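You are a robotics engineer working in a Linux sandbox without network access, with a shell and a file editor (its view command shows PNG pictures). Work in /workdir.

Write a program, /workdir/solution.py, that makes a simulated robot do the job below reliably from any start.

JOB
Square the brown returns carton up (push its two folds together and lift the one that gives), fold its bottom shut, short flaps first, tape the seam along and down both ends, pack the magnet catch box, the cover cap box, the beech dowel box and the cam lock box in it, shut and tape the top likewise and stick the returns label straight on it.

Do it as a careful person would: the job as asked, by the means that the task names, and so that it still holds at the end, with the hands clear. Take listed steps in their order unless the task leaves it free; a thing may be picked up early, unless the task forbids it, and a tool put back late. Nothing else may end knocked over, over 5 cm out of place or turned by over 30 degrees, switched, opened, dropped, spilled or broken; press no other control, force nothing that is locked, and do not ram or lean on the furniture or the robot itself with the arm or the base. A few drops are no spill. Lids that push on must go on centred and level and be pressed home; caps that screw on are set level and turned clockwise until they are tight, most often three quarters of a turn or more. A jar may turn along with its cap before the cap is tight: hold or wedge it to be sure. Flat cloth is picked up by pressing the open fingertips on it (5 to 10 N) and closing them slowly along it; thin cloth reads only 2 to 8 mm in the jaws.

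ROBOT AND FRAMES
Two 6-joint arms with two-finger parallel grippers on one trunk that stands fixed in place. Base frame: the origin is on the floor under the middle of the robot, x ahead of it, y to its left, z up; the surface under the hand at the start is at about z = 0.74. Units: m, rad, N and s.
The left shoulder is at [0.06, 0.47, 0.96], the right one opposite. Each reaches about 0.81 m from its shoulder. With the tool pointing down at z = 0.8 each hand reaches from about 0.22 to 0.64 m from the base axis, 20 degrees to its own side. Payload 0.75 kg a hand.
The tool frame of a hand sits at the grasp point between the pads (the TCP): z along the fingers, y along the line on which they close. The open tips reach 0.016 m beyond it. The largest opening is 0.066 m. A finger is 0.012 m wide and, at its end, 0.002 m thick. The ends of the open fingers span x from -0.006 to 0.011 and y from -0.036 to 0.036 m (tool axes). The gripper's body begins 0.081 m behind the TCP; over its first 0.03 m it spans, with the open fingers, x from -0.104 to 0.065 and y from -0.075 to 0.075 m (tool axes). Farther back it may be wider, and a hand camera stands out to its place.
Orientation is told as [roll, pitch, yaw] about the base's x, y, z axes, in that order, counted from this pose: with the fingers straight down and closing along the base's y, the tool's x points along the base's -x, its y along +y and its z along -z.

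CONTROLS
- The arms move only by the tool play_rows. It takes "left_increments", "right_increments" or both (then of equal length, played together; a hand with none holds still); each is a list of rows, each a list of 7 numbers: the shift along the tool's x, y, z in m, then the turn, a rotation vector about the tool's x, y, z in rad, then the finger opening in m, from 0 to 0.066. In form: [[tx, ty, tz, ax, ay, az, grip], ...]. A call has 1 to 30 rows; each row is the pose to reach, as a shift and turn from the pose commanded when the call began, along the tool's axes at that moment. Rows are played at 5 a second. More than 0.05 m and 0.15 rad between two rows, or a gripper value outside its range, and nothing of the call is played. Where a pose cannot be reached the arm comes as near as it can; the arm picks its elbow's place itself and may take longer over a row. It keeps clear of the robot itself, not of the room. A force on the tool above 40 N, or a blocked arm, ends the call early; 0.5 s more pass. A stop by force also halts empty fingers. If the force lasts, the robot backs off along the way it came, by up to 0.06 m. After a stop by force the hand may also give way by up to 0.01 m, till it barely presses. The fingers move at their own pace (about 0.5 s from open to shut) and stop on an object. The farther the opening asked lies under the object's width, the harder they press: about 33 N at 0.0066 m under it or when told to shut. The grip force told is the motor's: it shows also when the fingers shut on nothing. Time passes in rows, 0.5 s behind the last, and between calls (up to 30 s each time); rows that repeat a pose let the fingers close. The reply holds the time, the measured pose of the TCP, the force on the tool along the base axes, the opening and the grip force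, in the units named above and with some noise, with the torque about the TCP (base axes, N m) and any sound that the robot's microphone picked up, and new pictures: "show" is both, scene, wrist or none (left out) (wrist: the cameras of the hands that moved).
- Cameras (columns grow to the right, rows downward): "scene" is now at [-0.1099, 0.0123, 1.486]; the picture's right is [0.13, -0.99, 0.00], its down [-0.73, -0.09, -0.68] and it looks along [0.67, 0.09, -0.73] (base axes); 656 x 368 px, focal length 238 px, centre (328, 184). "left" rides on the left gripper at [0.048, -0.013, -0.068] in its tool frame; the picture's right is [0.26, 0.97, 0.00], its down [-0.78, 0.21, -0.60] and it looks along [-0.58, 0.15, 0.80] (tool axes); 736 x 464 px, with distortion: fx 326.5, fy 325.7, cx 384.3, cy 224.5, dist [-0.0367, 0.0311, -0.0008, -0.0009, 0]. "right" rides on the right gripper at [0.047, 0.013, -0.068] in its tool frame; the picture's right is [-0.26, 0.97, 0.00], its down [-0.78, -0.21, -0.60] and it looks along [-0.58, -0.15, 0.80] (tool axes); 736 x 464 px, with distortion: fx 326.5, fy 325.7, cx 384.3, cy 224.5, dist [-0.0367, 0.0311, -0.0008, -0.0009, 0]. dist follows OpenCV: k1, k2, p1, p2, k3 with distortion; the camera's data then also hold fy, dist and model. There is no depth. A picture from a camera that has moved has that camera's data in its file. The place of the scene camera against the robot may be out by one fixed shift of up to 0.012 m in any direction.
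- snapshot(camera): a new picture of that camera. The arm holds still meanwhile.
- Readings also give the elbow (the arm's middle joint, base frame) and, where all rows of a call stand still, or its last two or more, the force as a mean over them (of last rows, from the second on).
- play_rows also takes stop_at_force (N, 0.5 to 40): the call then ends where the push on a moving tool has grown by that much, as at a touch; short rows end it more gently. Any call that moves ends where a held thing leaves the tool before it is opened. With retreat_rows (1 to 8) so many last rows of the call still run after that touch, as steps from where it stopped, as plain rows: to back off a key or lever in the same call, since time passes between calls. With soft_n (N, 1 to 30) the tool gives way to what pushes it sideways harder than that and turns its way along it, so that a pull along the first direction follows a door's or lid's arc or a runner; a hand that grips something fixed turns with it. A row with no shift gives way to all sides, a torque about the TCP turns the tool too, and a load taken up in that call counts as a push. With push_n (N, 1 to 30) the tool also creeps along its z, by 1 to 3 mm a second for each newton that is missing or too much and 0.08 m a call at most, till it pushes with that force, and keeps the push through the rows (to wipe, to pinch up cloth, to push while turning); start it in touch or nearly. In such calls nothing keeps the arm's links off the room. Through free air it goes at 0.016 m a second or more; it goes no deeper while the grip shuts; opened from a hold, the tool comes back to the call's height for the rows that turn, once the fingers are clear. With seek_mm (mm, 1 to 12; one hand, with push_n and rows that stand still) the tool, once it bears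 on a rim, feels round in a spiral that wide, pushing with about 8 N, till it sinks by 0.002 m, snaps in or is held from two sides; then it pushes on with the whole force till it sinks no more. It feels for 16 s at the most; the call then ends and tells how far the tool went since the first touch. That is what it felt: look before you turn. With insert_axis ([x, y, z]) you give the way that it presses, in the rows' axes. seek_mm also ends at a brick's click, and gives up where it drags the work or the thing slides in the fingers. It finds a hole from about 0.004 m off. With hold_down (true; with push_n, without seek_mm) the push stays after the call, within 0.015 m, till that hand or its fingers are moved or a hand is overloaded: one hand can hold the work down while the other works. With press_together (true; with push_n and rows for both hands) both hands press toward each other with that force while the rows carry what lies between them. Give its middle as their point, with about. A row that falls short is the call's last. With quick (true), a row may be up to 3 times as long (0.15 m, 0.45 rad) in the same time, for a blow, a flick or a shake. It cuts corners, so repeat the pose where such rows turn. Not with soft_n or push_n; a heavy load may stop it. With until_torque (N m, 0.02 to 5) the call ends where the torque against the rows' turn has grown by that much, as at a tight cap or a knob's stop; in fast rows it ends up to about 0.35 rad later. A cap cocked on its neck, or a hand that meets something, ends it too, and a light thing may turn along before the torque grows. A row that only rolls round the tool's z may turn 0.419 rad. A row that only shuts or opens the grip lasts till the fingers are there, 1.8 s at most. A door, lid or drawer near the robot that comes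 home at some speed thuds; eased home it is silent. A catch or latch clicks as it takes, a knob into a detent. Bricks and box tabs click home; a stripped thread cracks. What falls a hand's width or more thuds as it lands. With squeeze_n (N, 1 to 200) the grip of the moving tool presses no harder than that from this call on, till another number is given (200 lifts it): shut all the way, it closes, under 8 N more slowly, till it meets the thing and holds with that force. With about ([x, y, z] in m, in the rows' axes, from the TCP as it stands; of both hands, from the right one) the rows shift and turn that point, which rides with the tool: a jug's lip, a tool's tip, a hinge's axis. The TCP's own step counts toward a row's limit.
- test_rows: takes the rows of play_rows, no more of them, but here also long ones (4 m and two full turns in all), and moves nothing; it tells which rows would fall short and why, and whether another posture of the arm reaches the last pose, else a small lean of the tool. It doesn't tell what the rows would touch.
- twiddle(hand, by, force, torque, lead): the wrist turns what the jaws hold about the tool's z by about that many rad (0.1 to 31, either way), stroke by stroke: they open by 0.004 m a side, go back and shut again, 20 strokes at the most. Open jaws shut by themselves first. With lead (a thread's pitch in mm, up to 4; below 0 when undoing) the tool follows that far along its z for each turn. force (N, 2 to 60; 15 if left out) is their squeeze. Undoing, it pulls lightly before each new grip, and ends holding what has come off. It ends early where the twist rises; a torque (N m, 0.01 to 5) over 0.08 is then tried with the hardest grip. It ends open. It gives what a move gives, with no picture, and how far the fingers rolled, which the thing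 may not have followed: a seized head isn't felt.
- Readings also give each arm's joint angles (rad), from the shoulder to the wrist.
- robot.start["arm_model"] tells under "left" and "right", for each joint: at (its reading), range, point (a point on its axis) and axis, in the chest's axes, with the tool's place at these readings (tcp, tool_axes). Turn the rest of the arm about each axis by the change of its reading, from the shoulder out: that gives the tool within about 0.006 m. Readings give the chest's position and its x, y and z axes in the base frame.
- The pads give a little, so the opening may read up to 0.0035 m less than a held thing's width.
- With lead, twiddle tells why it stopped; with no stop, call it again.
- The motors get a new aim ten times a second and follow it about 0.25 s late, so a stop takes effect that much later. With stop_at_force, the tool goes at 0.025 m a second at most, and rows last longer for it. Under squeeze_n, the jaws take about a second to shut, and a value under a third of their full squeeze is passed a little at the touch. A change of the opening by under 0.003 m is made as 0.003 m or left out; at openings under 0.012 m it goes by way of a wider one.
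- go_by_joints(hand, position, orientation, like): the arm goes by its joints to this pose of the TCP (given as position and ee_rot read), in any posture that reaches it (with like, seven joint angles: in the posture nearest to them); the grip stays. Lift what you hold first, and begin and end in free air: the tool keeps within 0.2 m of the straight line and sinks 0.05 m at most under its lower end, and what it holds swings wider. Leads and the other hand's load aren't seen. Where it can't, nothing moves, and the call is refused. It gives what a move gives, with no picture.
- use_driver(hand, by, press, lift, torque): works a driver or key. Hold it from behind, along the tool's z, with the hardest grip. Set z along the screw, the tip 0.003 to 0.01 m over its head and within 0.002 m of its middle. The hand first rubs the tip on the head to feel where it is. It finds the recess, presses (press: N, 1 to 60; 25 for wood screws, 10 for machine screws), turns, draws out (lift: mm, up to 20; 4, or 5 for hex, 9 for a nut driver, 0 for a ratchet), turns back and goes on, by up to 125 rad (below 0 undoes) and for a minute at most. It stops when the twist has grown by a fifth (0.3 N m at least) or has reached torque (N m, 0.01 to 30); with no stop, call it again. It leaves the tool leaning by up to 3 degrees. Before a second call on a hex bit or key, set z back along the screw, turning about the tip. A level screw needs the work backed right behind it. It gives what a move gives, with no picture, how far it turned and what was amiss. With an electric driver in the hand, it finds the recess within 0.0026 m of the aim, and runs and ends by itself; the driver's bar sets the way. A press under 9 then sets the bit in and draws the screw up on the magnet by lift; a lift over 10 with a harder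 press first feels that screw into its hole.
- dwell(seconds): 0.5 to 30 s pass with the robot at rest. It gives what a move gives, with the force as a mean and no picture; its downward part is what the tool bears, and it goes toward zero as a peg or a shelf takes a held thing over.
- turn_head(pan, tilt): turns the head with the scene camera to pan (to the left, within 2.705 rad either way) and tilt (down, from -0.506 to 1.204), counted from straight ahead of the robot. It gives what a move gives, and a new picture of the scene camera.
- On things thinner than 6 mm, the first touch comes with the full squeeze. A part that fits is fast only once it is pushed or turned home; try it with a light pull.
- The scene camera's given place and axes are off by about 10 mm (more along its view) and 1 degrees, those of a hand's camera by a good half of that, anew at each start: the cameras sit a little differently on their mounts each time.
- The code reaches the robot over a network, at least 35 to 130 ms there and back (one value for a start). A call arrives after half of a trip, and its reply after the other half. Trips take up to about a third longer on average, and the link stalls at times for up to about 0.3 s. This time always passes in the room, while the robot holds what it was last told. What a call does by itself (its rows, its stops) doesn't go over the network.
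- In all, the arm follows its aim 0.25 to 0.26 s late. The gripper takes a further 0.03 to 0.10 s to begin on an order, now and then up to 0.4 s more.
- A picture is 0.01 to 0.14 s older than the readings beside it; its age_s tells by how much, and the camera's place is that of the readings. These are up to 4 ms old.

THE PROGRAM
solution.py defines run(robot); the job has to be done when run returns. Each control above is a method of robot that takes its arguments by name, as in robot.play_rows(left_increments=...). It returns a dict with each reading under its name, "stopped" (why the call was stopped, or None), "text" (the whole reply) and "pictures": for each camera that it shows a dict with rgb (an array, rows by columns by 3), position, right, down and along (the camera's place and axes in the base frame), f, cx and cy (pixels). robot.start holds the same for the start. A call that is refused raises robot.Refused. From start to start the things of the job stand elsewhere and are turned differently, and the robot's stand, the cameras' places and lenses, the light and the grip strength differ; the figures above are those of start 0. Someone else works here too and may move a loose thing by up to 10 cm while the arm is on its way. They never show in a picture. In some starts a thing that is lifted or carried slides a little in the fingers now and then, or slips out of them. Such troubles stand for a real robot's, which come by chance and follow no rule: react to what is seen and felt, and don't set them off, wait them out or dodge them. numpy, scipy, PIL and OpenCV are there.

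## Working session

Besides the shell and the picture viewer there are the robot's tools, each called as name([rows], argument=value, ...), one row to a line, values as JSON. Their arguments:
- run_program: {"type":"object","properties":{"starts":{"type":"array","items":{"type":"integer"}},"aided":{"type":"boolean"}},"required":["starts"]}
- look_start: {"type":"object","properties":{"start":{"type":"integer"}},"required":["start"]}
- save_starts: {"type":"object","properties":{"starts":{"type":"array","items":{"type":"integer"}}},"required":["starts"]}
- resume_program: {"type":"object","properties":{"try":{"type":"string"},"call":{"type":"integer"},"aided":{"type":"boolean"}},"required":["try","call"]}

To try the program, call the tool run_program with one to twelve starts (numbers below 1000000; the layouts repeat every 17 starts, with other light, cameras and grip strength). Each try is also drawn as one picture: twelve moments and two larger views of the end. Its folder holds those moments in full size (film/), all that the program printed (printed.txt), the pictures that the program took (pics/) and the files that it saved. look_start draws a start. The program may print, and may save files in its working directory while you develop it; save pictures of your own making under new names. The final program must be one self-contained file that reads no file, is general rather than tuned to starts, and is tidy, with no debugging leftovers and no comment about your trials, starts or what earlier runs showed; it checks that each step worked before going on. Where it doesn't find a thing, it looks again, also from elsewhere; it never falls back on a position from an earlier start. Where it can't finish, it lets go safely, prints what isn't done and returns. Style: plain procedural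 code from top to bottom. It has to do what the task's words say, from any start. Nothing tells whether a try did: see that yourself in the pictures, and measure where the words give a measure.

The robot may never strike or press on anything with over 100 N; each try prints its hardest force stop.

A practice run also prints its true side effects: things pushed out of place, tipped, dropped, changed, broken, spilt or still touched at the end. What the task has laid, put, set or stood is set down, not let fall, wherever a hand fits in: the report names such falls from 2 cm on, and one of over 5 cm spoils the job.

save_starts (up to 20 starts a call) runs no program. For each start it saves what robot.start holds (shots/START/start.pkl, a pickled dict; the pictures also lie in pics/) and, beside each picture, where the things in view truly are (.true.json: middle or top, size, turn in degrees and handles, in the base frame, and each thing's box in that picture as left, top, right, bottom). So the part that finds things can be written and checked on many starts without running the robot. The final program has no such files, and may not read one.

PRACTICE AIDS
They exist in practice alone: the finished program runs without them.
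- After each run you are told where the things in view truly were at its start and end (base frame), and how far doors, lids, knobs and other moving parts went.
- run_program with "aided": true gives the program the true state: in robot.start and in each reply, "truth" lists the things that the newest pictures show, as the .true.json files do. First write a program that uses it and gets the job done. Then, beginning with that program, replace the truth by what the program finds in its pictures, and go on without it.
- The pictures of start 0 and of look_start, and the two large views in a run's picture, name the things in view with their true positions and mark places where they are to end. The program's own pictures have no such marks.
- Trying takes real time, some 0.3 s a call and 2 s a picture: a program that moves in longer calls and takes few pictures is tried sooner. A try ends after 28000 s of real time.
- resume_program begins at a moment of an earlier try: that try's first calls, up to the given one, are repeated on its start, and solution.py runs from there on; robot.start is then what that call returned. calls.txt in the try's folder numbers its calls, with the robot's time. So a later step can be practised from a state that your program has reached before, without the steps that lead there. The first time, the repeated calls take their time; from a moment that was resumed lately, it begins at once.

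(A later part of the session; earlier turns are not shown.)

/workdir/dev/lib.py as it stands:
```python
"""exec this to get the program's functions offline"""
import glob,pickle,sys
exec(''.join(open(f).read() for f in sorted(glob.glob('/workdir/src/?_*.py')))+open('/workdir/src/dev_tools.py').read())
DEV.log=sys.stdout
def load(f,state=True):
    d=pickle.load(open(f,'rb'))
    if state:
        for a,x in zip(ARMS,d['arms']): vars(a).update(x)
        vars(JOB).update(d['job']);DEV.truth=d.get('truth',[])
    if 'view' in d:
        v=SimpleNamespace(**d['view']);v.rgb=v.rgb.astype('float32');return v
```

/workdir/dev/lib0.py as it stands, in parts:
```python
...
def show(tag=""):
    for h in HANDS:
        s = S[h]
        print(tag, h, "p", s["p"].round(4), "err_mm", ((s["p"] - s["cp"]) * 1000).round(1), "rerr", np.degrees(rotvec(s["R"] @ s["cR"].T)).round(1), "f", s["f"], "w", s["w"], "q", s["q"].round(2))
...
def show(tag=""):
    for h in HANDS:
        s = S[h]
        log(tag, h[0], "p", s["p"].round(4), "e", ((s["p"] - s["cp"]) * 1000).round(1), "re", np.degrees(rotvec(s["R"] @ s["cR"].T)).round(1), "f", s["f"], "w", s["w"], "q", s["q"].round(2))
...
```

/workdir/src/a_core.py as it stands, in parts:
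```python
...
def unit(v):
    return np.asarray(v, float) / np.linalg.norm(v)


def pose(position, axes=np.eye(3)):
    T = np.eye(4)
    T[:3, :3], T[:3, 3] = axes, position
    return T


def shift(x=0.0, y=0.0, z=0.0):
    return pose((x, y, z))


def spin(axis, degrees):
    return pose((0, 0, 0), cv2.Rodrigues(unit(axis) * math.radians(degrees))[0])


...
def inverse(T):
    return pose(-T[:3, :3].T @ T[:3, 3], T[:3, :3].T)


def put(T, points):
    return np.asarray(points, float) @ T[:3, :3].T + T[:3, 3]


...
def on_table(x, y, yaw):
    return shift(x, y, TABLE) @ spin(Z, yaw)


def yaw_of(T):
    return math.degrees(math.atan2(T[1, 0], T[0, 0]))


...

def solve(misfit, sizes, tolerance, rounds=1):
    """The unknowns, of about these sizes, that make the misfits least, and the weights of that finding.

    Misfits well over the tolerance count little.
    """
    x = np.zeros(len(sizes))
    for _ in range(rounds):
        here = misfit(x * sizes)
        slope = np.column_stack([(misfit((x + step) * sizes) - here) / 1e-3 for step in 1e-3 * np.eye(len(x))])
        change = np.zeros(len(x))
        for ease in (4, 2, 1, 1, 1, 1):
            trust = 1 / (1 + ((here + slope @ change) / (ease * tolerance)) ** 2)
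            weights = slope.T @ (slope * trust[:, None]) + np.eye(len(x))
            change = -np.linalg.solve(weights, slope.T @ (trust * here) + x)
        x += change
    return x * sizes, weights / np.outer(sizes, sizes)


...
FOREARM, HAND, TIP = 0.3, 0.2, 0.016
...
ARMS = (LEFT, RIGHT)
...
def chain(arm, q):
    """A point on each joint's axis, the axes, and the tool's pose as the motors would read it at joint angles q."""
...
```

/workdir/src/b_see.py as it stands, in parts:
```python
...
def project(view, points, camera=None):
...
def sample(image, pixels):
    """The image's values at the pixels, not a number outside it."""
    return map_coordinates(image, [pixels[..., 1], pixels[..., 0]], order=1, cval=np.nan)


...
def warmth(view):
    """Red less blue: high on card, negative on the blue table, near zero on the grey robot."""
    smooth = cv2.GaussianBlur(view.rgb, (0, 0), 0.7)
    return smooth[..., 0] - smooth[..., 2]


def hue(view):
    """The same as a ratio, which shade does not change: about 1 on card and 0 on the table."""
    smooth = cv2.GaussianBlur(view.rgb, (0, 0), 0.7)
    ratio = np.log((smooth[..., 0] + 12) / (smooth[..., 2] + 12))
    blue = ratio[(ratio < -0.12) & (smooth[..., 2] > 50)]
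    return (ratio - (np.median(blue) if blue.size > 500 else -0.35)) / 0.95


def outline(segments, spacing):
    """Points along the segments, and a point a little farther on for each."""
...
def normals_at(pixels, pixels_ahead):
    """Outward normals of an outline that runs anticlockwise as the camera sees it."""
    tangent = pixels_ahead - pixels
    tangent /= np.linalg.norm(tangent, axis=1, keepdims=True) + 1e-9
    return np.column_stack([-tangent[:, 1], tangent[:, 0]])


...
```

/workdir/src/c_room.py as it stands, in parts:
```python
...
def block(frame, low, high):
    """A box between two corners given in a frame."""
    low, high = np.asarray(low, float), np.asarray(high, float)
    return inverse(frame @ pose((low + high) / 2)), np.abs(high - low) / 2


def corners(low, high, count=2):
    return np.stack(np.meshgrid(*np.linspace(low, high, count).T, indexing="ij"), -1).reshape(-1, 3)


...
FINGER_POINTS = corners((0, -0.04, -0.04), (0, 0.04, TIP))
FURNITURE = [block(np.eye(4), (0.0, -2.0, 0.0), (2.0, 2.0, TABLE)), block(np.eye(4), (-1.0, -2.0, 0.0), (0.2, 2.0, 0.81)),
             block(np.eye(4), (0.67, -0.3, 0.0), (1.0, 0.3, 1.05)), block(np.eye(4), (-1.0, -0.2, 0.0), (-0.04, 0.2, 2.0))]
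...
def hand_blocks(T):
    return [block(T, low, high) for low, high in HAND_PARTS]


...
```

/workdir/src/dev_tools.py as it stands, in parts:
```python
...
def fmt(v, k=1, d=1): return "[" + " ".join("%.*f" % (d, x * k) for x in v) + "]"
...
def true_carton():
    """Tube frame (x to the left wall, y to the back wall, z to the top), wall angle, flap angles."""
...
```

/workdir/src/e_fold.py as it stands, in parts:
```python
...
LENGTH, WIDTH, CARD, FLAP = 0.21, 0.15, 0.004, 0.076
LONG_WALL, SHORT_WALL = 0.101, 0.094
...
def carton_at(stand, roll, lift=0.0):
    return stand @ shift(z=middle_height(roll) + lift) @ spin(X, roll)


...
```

View /workdir/dev/v.png

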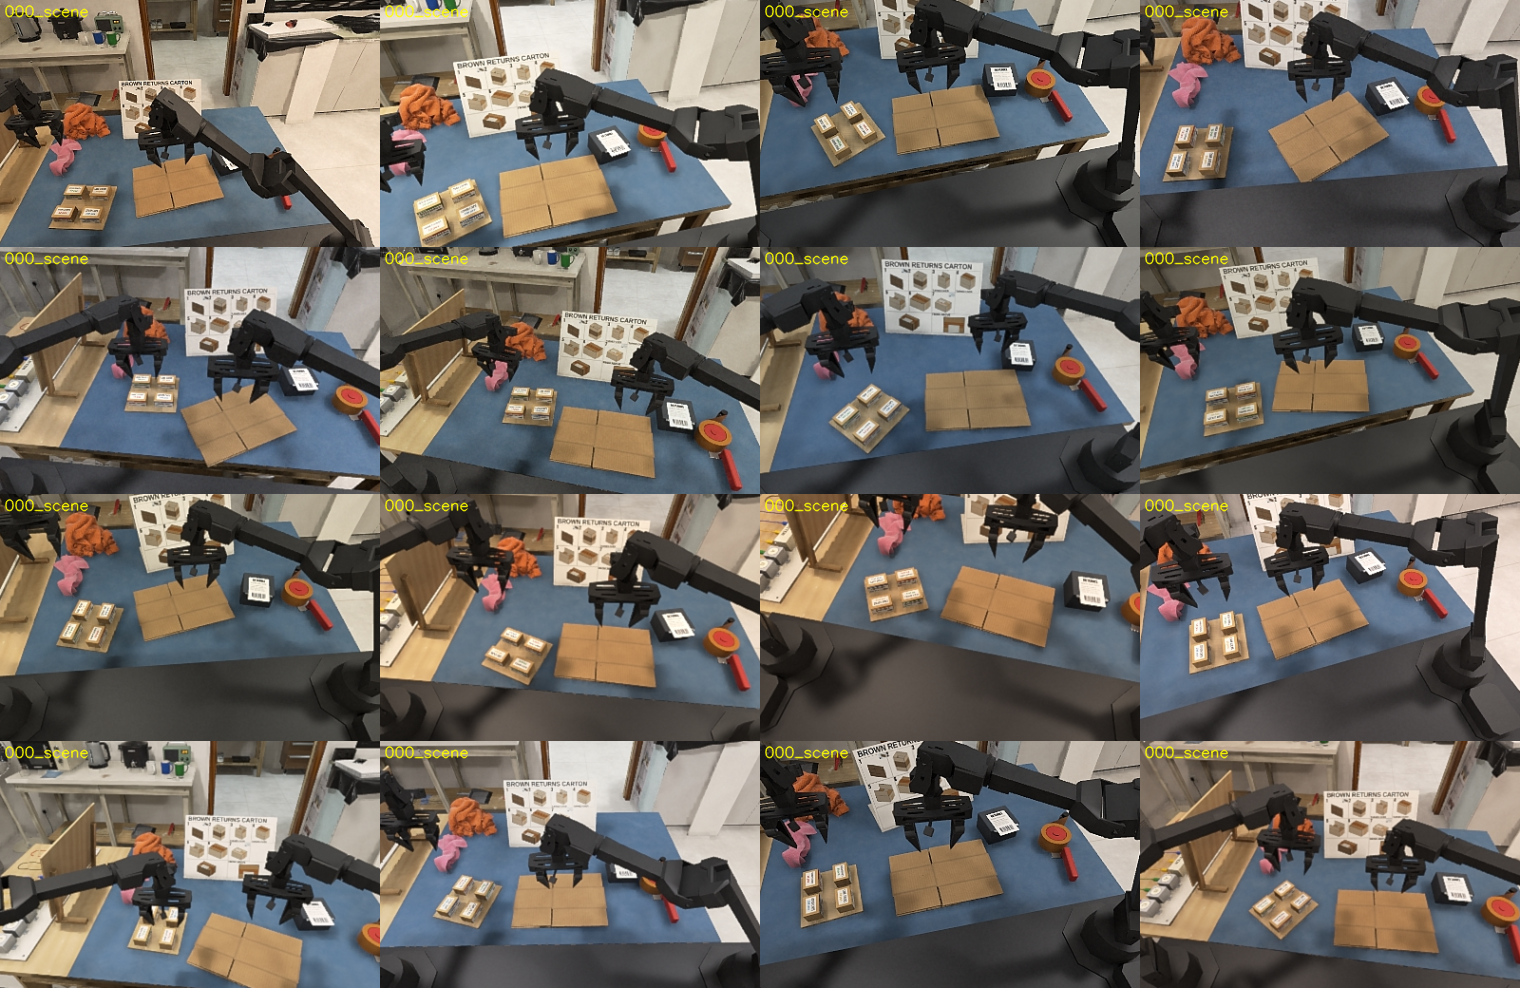

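```bash
cd /workdir; python3 - <<'E'
s=open('src/a_core.py').read()
s=s.replace('''def solve(misfit, sizes, tolerance, rounds=1):
    """The unknowns, of about these sizes, that make the misfits least, and the weights of that finding.

    Misfits well over the tolerance count little.
    """
    x = np.zeros(len(sizes))
''','''def solve(misfit, sizes, tolerance, rounds=1, guess=0.0):
    """The unknowns, of about these sizes, that make the misfits least, and the weights of that finding.

    Misfits well over the tolerance count little.
    """
    x = np.zeros(len(sizes)) + np.divide(guess, sizes)
''')
open('src/a_core.py','w').write(s)
s=open('src/c_room.py').read()
s=s.replace('block(np.eye(4), (-1.0, -2.0, 0.0), (0.2, 2.0, 0.81))','block(np.eye(4), (-1.0, -2.0, 0.0), (0.205, 2.0, 0.82))')
open('src/c_room.py','w').write(s)
E
cat > src/d_find.py <<'E'


# ---------------------------------------------------------------- fitting outlines

def drops(image, pixels, normals, reach, least):
    """For each pixel the way along its normal to the best drop of the image within reach, near ones preferred."""
    step = max(0.5, reach / 24)
    ways = np.arange(-reach - 3 * step, reach + 3.5 * step, step)
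    profile = sample(image, pixels[:, None] + normals[:, None] * ways[:, None])
    drop = np.nan_to_num(profile[:, :-4] - profile[:, 4:])
    before, here, after, ways = drop[:, :-2], drop[:, 1:-1], drop[:, 2:], ways[3:-3]
    worth = np.where((here >= before) & (here > after) & (here > least), here / (1 + (1.5 * ways / reach) ** 2), 0)
    best = np.arange(len(pixels)), worth.argmax(axis=1)
    peak = 0.5 * (after - before)[best] / np.maximum((2 * here - before - after)[best], 1e-6)
    return np.where(worth[best] > 0, ways[best[1]] + step * peak, np.nan)


def fit_outline(view, image, outline_at, sizes, reaches, least, sides_at=None):
    """Fits the unknowns of an outline to where the image drops. Gives them and the share of the outline that fits.

    sides_at may tell for each point on which side the outside lies, or with 0 that it does not show.
    """
    x, share = np.zeros(len(sizes)), 0.0
    for reach in reaches:
        points, ahead = outline_at(x)
        sides = sides_at(x) if sides_at else np.ones(len(points))
        pixels = project(view, points)
        normals = normals_at(pixels, project(view, ahead)) * sides[:, None]
        shown = np.flatnonzero((sides != 0) & np.isfinite(sample(image, pixels)))
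        ways = drops(image, pixels[shown], normals[shown], reach, least)
        good, ways = shown[np.isfinite(ways)], ways[np.isfinite(ways)]
        if len(good) < 12:
            return x, 0.0

        def misfit(unknowns):
            return np.sum((project(view, outline_at(unknowns)[0][good]) - pixels[good]) * normals[good], axis=1) - ways

        x = solve(misfit, sizes, reach / 5, guess=x)[0]
        share = np.sum(np.abs(misfit(x)) < 0.4 * reach) / len(shown)
    return x, share


def first_hit(origin, rays, blocks):
    """How far along each ray the first of the blocks lies, in lengths of the ray."""
    nearest = np.full(len(rays), np.inf)
    for frame, half in blocks:
        start, along = put(frame, origin), rays @ frame[:3, :3].T + 1e-12
        ends = (np.stack([-half, half])[:, None] - start) / along
        enter, leave = ends.min(axis=0).max(axis=1), ends.max(axis=0).min(axis=1)
        nearest = np.where((enter < leave) & (leave > 0), np.minimum(nearest, enter), nearest)
    return nearest


def block_edges(blocks, spacing):
    """Points along the edges of the blocks, and a point a little farther on for each."""
    found = [np.array(outline([(corner, corner + 2 * half * axis) for axis in np.eye(3) if half @ axis > spacing
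                               for corner in corners(-half, half) if corner @ axis < 0], spacing)) for _, half in blocks]
    return lambda moved: np.concatenate([put(inverse(frame), each) for (frame, _), each in zip(moved, found)], axis=1)


def silhouette_sides(view, points, ahead, blocks, hiding):
    """For points on the edges of blocks, on which side the camera sees past all of them, or 0."""
    eye = view.camera[:3, 3]
    aside = np.cross(ahead - points, points - eye)
    aside *= 0.0004 / np.linalg.norm(aside, axis=1, keepdims=True)
    left, right = (np.isinf(first_hit(eye, points + way * aside - eye, blocks)) for way in (1, -1))
    return (1.0 * right - left) * (first_hit(eye, points - eye, hiding) > 1)


def arm_blocks(arm):
    joints, axes, T = chain(arm, arm.q + arm.error[:6])
    along = unit(joints[3] - joints[2])
    forearm = pose(joints[2], np.column_stack([np.cross(axes[2], along), axes[2], along]))
    blocks = hand_blocks(T) + [block(forearm, (-0.035, -0.035, 0), (0.035, 0.035, FOREARM))]
    return blocks + ([block(T, arm.held.min(axis=0), arm.held.max(axis=0))] if len(arm.held) else [])


def robot_blocks():
    """What of the robot may hide things from the scene camera."""
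    return [FURNITURE[1]] + [each for arm in ARMS for each in arm_blocks(arm) + [
        block(arm.pose, (-0.02, -arm.width / 2 - 0.02, -0.08), (0.02, arm.width / 2 + 0.02, TIP))]]
E
cat > dev/carton_see.py <<'E'
def carton_blocks(frame, skew, flaps):
    """The walls and flaps about the carton's middle. flaps holds the angles of the top ones, then the bottom ones."""
    blocks, angles = [], np.reshape(flaps, (2, 4))
    for wall, (side, long) in enumerate(((-1, True), (1, True), (-1, False), (1, False))):
        if long:
            face, span, height = spin(Z, -skew) @ shift(y=side * WIDTH / 2) @ spin(Z, skew + 90 * side), LENGTH, LONG_WALL
        else:
            face, span, height = shift(side * LENGTH / 2) @ spin(Z, 90 - 90 * side - skew), WIDTH, SHORT_WALL
        blocks.append(block(frame @ face, (0, -span / 2, -height / 2), (CARD, span / 2, height / 2)))
        for end, angle in zip((0, 180), angles[:, wall]):
            hinge = frame @ face @ spin(X, end) @ shift(CARD / 2, 0, height / 2) @ spin(Y, -angle)
            blocks.append(block(hinge, (-CARD / 2, 0.002 - span / 2, 0), (CARD / 2, span / 2 - 0.002, FLAP)))
    return blocks


def card_image(view):
    """Warmth, held level over the card so that its shading makes no edges."""
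    warm = warmth(view)
    return np.minimum(warm, cv2.erode(np.where(hue(view) > 0.75, warm, 255).astype(np.float32), np.ones((1, 1))))


def sight_carton(view, stand, roll, flaps, loose, skew=0.0):
    def blocks_at(x):
        return carton_blocks(carton_at(stand @ shift(x[0], x[1]) @ spin(Z, x[2]), roll), skew + x[3], flaps + x[4:].reshape(2, 4))

    edges, hiding = block_edges(blocks_at(np.zeros(12)), 0.006), robot_blocks()
    x, share = fit_outline(view, IMAGE(view), lambda x: edges(blocks_at(x)), np.r_[0.02, 0.02, 10, 2, np.ravel(loose)], (8, 6, 4, 2.5, 2), LEAST,
                           lambda x: silhouette_sides(view, *edges(blocks_at(x)), blocks_at(x), hiding))
    return stand @ shift(x[0], x[1]) @ spin(Z, x[2]), skew + x[3], flaps + x[4:].reshape(2, 4), share
E
cat > dev/t6.py <<'E'
exec(open('dev/lib.py').read()); exec(open('dev/carton_see.py').read())
import glob,time
def truth_state():
    K,phi,fl=true_carton(); x=K[:3,0]; 
    if x[1]<0: K=K@spin(Z,180); sg=-1
    else: sg=1
    S=on_table(K[0,3],K[1,3],yaw_of(K)); R=inverse(S)@K; roll=round(math.degrees(math.atan2(R[2,1],R[1,1]))/90)*90%360
    names='fbrl' if sg>0 else 'bflr'
    F=np.array([[fl.get(n+e,np.nan) for n in names] for e in 'tb'])
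    for row in F:
        for k in range(4):
            if np.isnan(row[k]): row[k]=row[k^1]
    return S,roll,phi,F
files=['033_start3/v007s_squared','033_start3/v008s_s','036_start3/v004s_stood','036_start3/v008s_swivelled','040_start3/v001s_s','040_start3/v012s_free','040_start3/v015s_held','055_start3/v001s_back','056_start3/v004s_s','056_start3/v007s_s','059_start3/v001s_s','059_start3/v004s_s','059_start3/v007s_s','059_start3/v014s_s','059_start3/v028s_s']
rng=np.random.default_rng(0); ims=[]
for name,IMAGE,LEAST in (('warm',warmth,12),('hue',hue,0.2)):
  print(name)
  for f in files:
    v=load('runs/'+f+'.pkl')
    for a in ARMS: a.held=getattr(a,'held',np.zeros((0,3)))
    S,roll,phi,F=truth_state()
    F[1]=np.where(np.isnan(F[1]),90 if f>'05' else 0,F[1]); F=np.nan_to_num(F)
    up={0:0,180:1}.get(roll); loose=np.full((2,4),1.0)
    if up is not None: loose[up]=12
    t=time.time(); G=S@shift(*rng.normal(0,0.007,2))@spin(Z,rng.normal(0,3))
    s,k,fl,share=sight_carton(v,G,roll,F+rng.normal(0,0.5,(2,4))*loose,loose)
    print(f[:3],f[11:20].ljust(9),roll,fmt((s-S)[:2,3],1000),'%.1f'%(yaw_of(s)-yaw_of(S)),'skew %.1f/%.1f'%(k,phi-90),fmt(F[up or 0],1,0),fmt((fl-F)[up or 0],1,0),'%.2f'%share,'%.1fs'%(time.time()-t))
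E
python3 dev/t6.py
```

```text
warm
033 v007s_squ 90 [0.6 1.5] 0.5 skew -2.2/-1.5 [0 0 0 0] [0 -1 0 0] 0.83 0.1s
033 v008s_s   90 [0.6 1.5] 0.4 skew -2.2/-1.5 [0 0 0 0] [-1 -2 -0 -0] 0.84 0.1s
036 v004s_sto 180 [2.1 0.8] -0.2 skew -1.1/-1.9 [1 0 0 0] [1 -1 -2 -1] 0.70 0.1s
036 v008s_swi 180 [1.0 0.8] 0.7 skew -1.2/-2.0 [1 1 0 0] [-2 -2 -1 1] 0.61 0.1s
040 v001s_s   180 [2.2 0.6] 0.0 skew -1.6/-2.0 [0 0 94 93] [-1 -0 -0 -2] 0.79 0.1s
040 v012s_fre 180 [2.6 1.1] 0.2 skew -1.2/-2.0 [52 52 94 94] [-1 -0 1 -2] 0.89 0.1s
040 v015s_hel 180 [2.8 0.9] 0.3 skew -1.0/-2.0 [90 90 93 93] [-4 11 -10 -4] 0.85 0.1s
055 v001s_bac 180 [2.4 1.0] 2.1 skew -1.4/0.0 [90 90 90 90] [-8 4 1 8] 0.86 0.1s
056 v004s_s   180 [2.8 0.7] -0.1 skew -1.4/-1.9 [90 90 93 93] [6 -9 -3 -8] 0.86 0.1s
056 v007s_s   270 [1.4 1.6] -0.1 skew -1.1/-1.9 [1 0 0 0] [-0 -1 -1 -1] 0.83 0.1s
059 v001s_s   0 [-0.1 -0.2] -0.2 skew -1.4/-1.9 [1 0 0 0] [-2 4 -1 -1] 0.83 0.1s
059 v004s_s   0 [-0.2 -0.4] 0.3 skew -0.8/-1.9 [0 0 0 0] [-2 -5 -0 -1] 0.82 0.1s
059 v007s_s   0 [0.1 0.5] 0.2 skew -1.4/-1.9 [-27 -27 0 0] [-8 -0 -1 -1] 0.87 0.1s
059 v014s_s   0 [-0.2 0.8] -0.1 skew -1.7/-1.9 [-26 -27 0 0] [-11 -1 -1 -0] 0.88 0.1s
059 v028s_s   0 [-0.2 0.8] 0.3 skew -1.4/-1.9 [-26 -27 0 -1] [-6 -1 -1 -0] 0.86 0.1s
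hue
033 v007s_squ 90 [1.8 1.0] 0.5 skew -2.5/-1.5 [0 0 0 0] [1 -1 0 0] 0.79 0.1s
033 v008s_s   90 [1.6 1.1] 0.6 skew -2.5/-1.5 [0 0 0 0] [-0 -2 -0 0] 0.80 0.1s
036 v004s_sto 180 [2.7 0.3] -1.0 skew -0.5/-1.9 [1 0 0 0] [-2 2 -1 -1] 0.67 0.1s
036 v008s_swi 180 [1.3 0.8] -0.8 skew -2.0/-2.0 [1 1 0 0] [0 -1 -1 7] 0.64 0.1s
040 v001s_s   180 [3.2 0.2] -0.1 skew -1.6/-2.0 [0 0 94 93] [-1 0 -8 18] 0.70 0.1s
040 v012s_fre 180 [2.7 1.0] 0.6 skew -1.4/-2.0 [52 52 94 94] [-2 1 -6 -4] 0.83 0.1s
040 v015s_hel 180 [2.0 0.5] 0.9 skew -1.5/-2.0 [90 90 93 93] [-6 -5 8 -2] 0.82 0.1s
055 v001s_bac 180 [3.8 0.6] 2.4 skew -1.5/0.0 [90 90 90 90] [-7 1 -6 6] 0.82 0.1s
056 v004s_s   180 [3.7 0.7] -0.1 skew -1.4/-1.9 [90 90 93 93] [-4 -7 -6 -2] 0.81 0.1s
056 v007s_s   270 [2.5 1.8] -0.3 skew -0.5/-1.9 [1 0 0 0] [-0 -2 -1 1] 0.82 0.1s
059 v001s_s   0 [-0.5 0.1] -0.3 skew -0.6/-1.9 [1 0 0 0] [-2 9 -1 10] 0.81 0.1s
059 v004s_s   0 [-0.5 -0.8] 0.4 skew -0.4/-1.9 [0 0 0 0] [-0 -6 0 -1] 0.79 0.1s
059 v007s_s   0 [0.4 0.7] 0.2 skew -1.0/-1.9 [-27 -27 0 0] [-8 13 -1 9] 0.66 0.1s
059 v014s_s   0 [-0.4 0.5] 0.4 skew -0.9/-1.9 [-26 -27 0 0] [-8 12 -1 0] 0.84 0.1s
059 v028s_s   0 [-1.3 -0.1] 0.7 skew -0.6/-1.9 [-26 -27 0 -1] [-12 1 -0 -0] 0.83 0.1s
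```

```bash
cd /workdir; ls runs/04[4-9]_start3/*r_*.pkl runs/05*_start3/*r_*.pkl | sed 's/runs\///; s/_start3//' | tr '\n' ' '; python3 dev/mont.py $(ls runs/048_start3/*r_*.pkl | head -3) shots/3/pics/000_right.png -c 2
```

```text
044/v001r_up.pkl 044/v002r_top.pkl 045/v002r_on.pkl 045/v004r_on.pkl 045/v006r_on.pkl 045/v008r_on.pkl 045/v010r_on.pkl 046/v002r_on.pkl 048/v003r_up.pkl 048/v006r_near.pkl 049/v001r_low.pkl 049/v002r_up.pkl 049/v005r_near.pkl 050/ck_corner_a.pkl 051/ck_corner_a.pkl 055/v003r_A.pkl 
```

```bash
cd /workdir; python3 dev/mont.py runs/049_start3/v001r_low.pkl runs/049_start3/v002r_up.pkl runs/049_start3/v005r_near.pkl runs/055_start3/v003r_A.pkl -c 2
```

```text
(no output)
```

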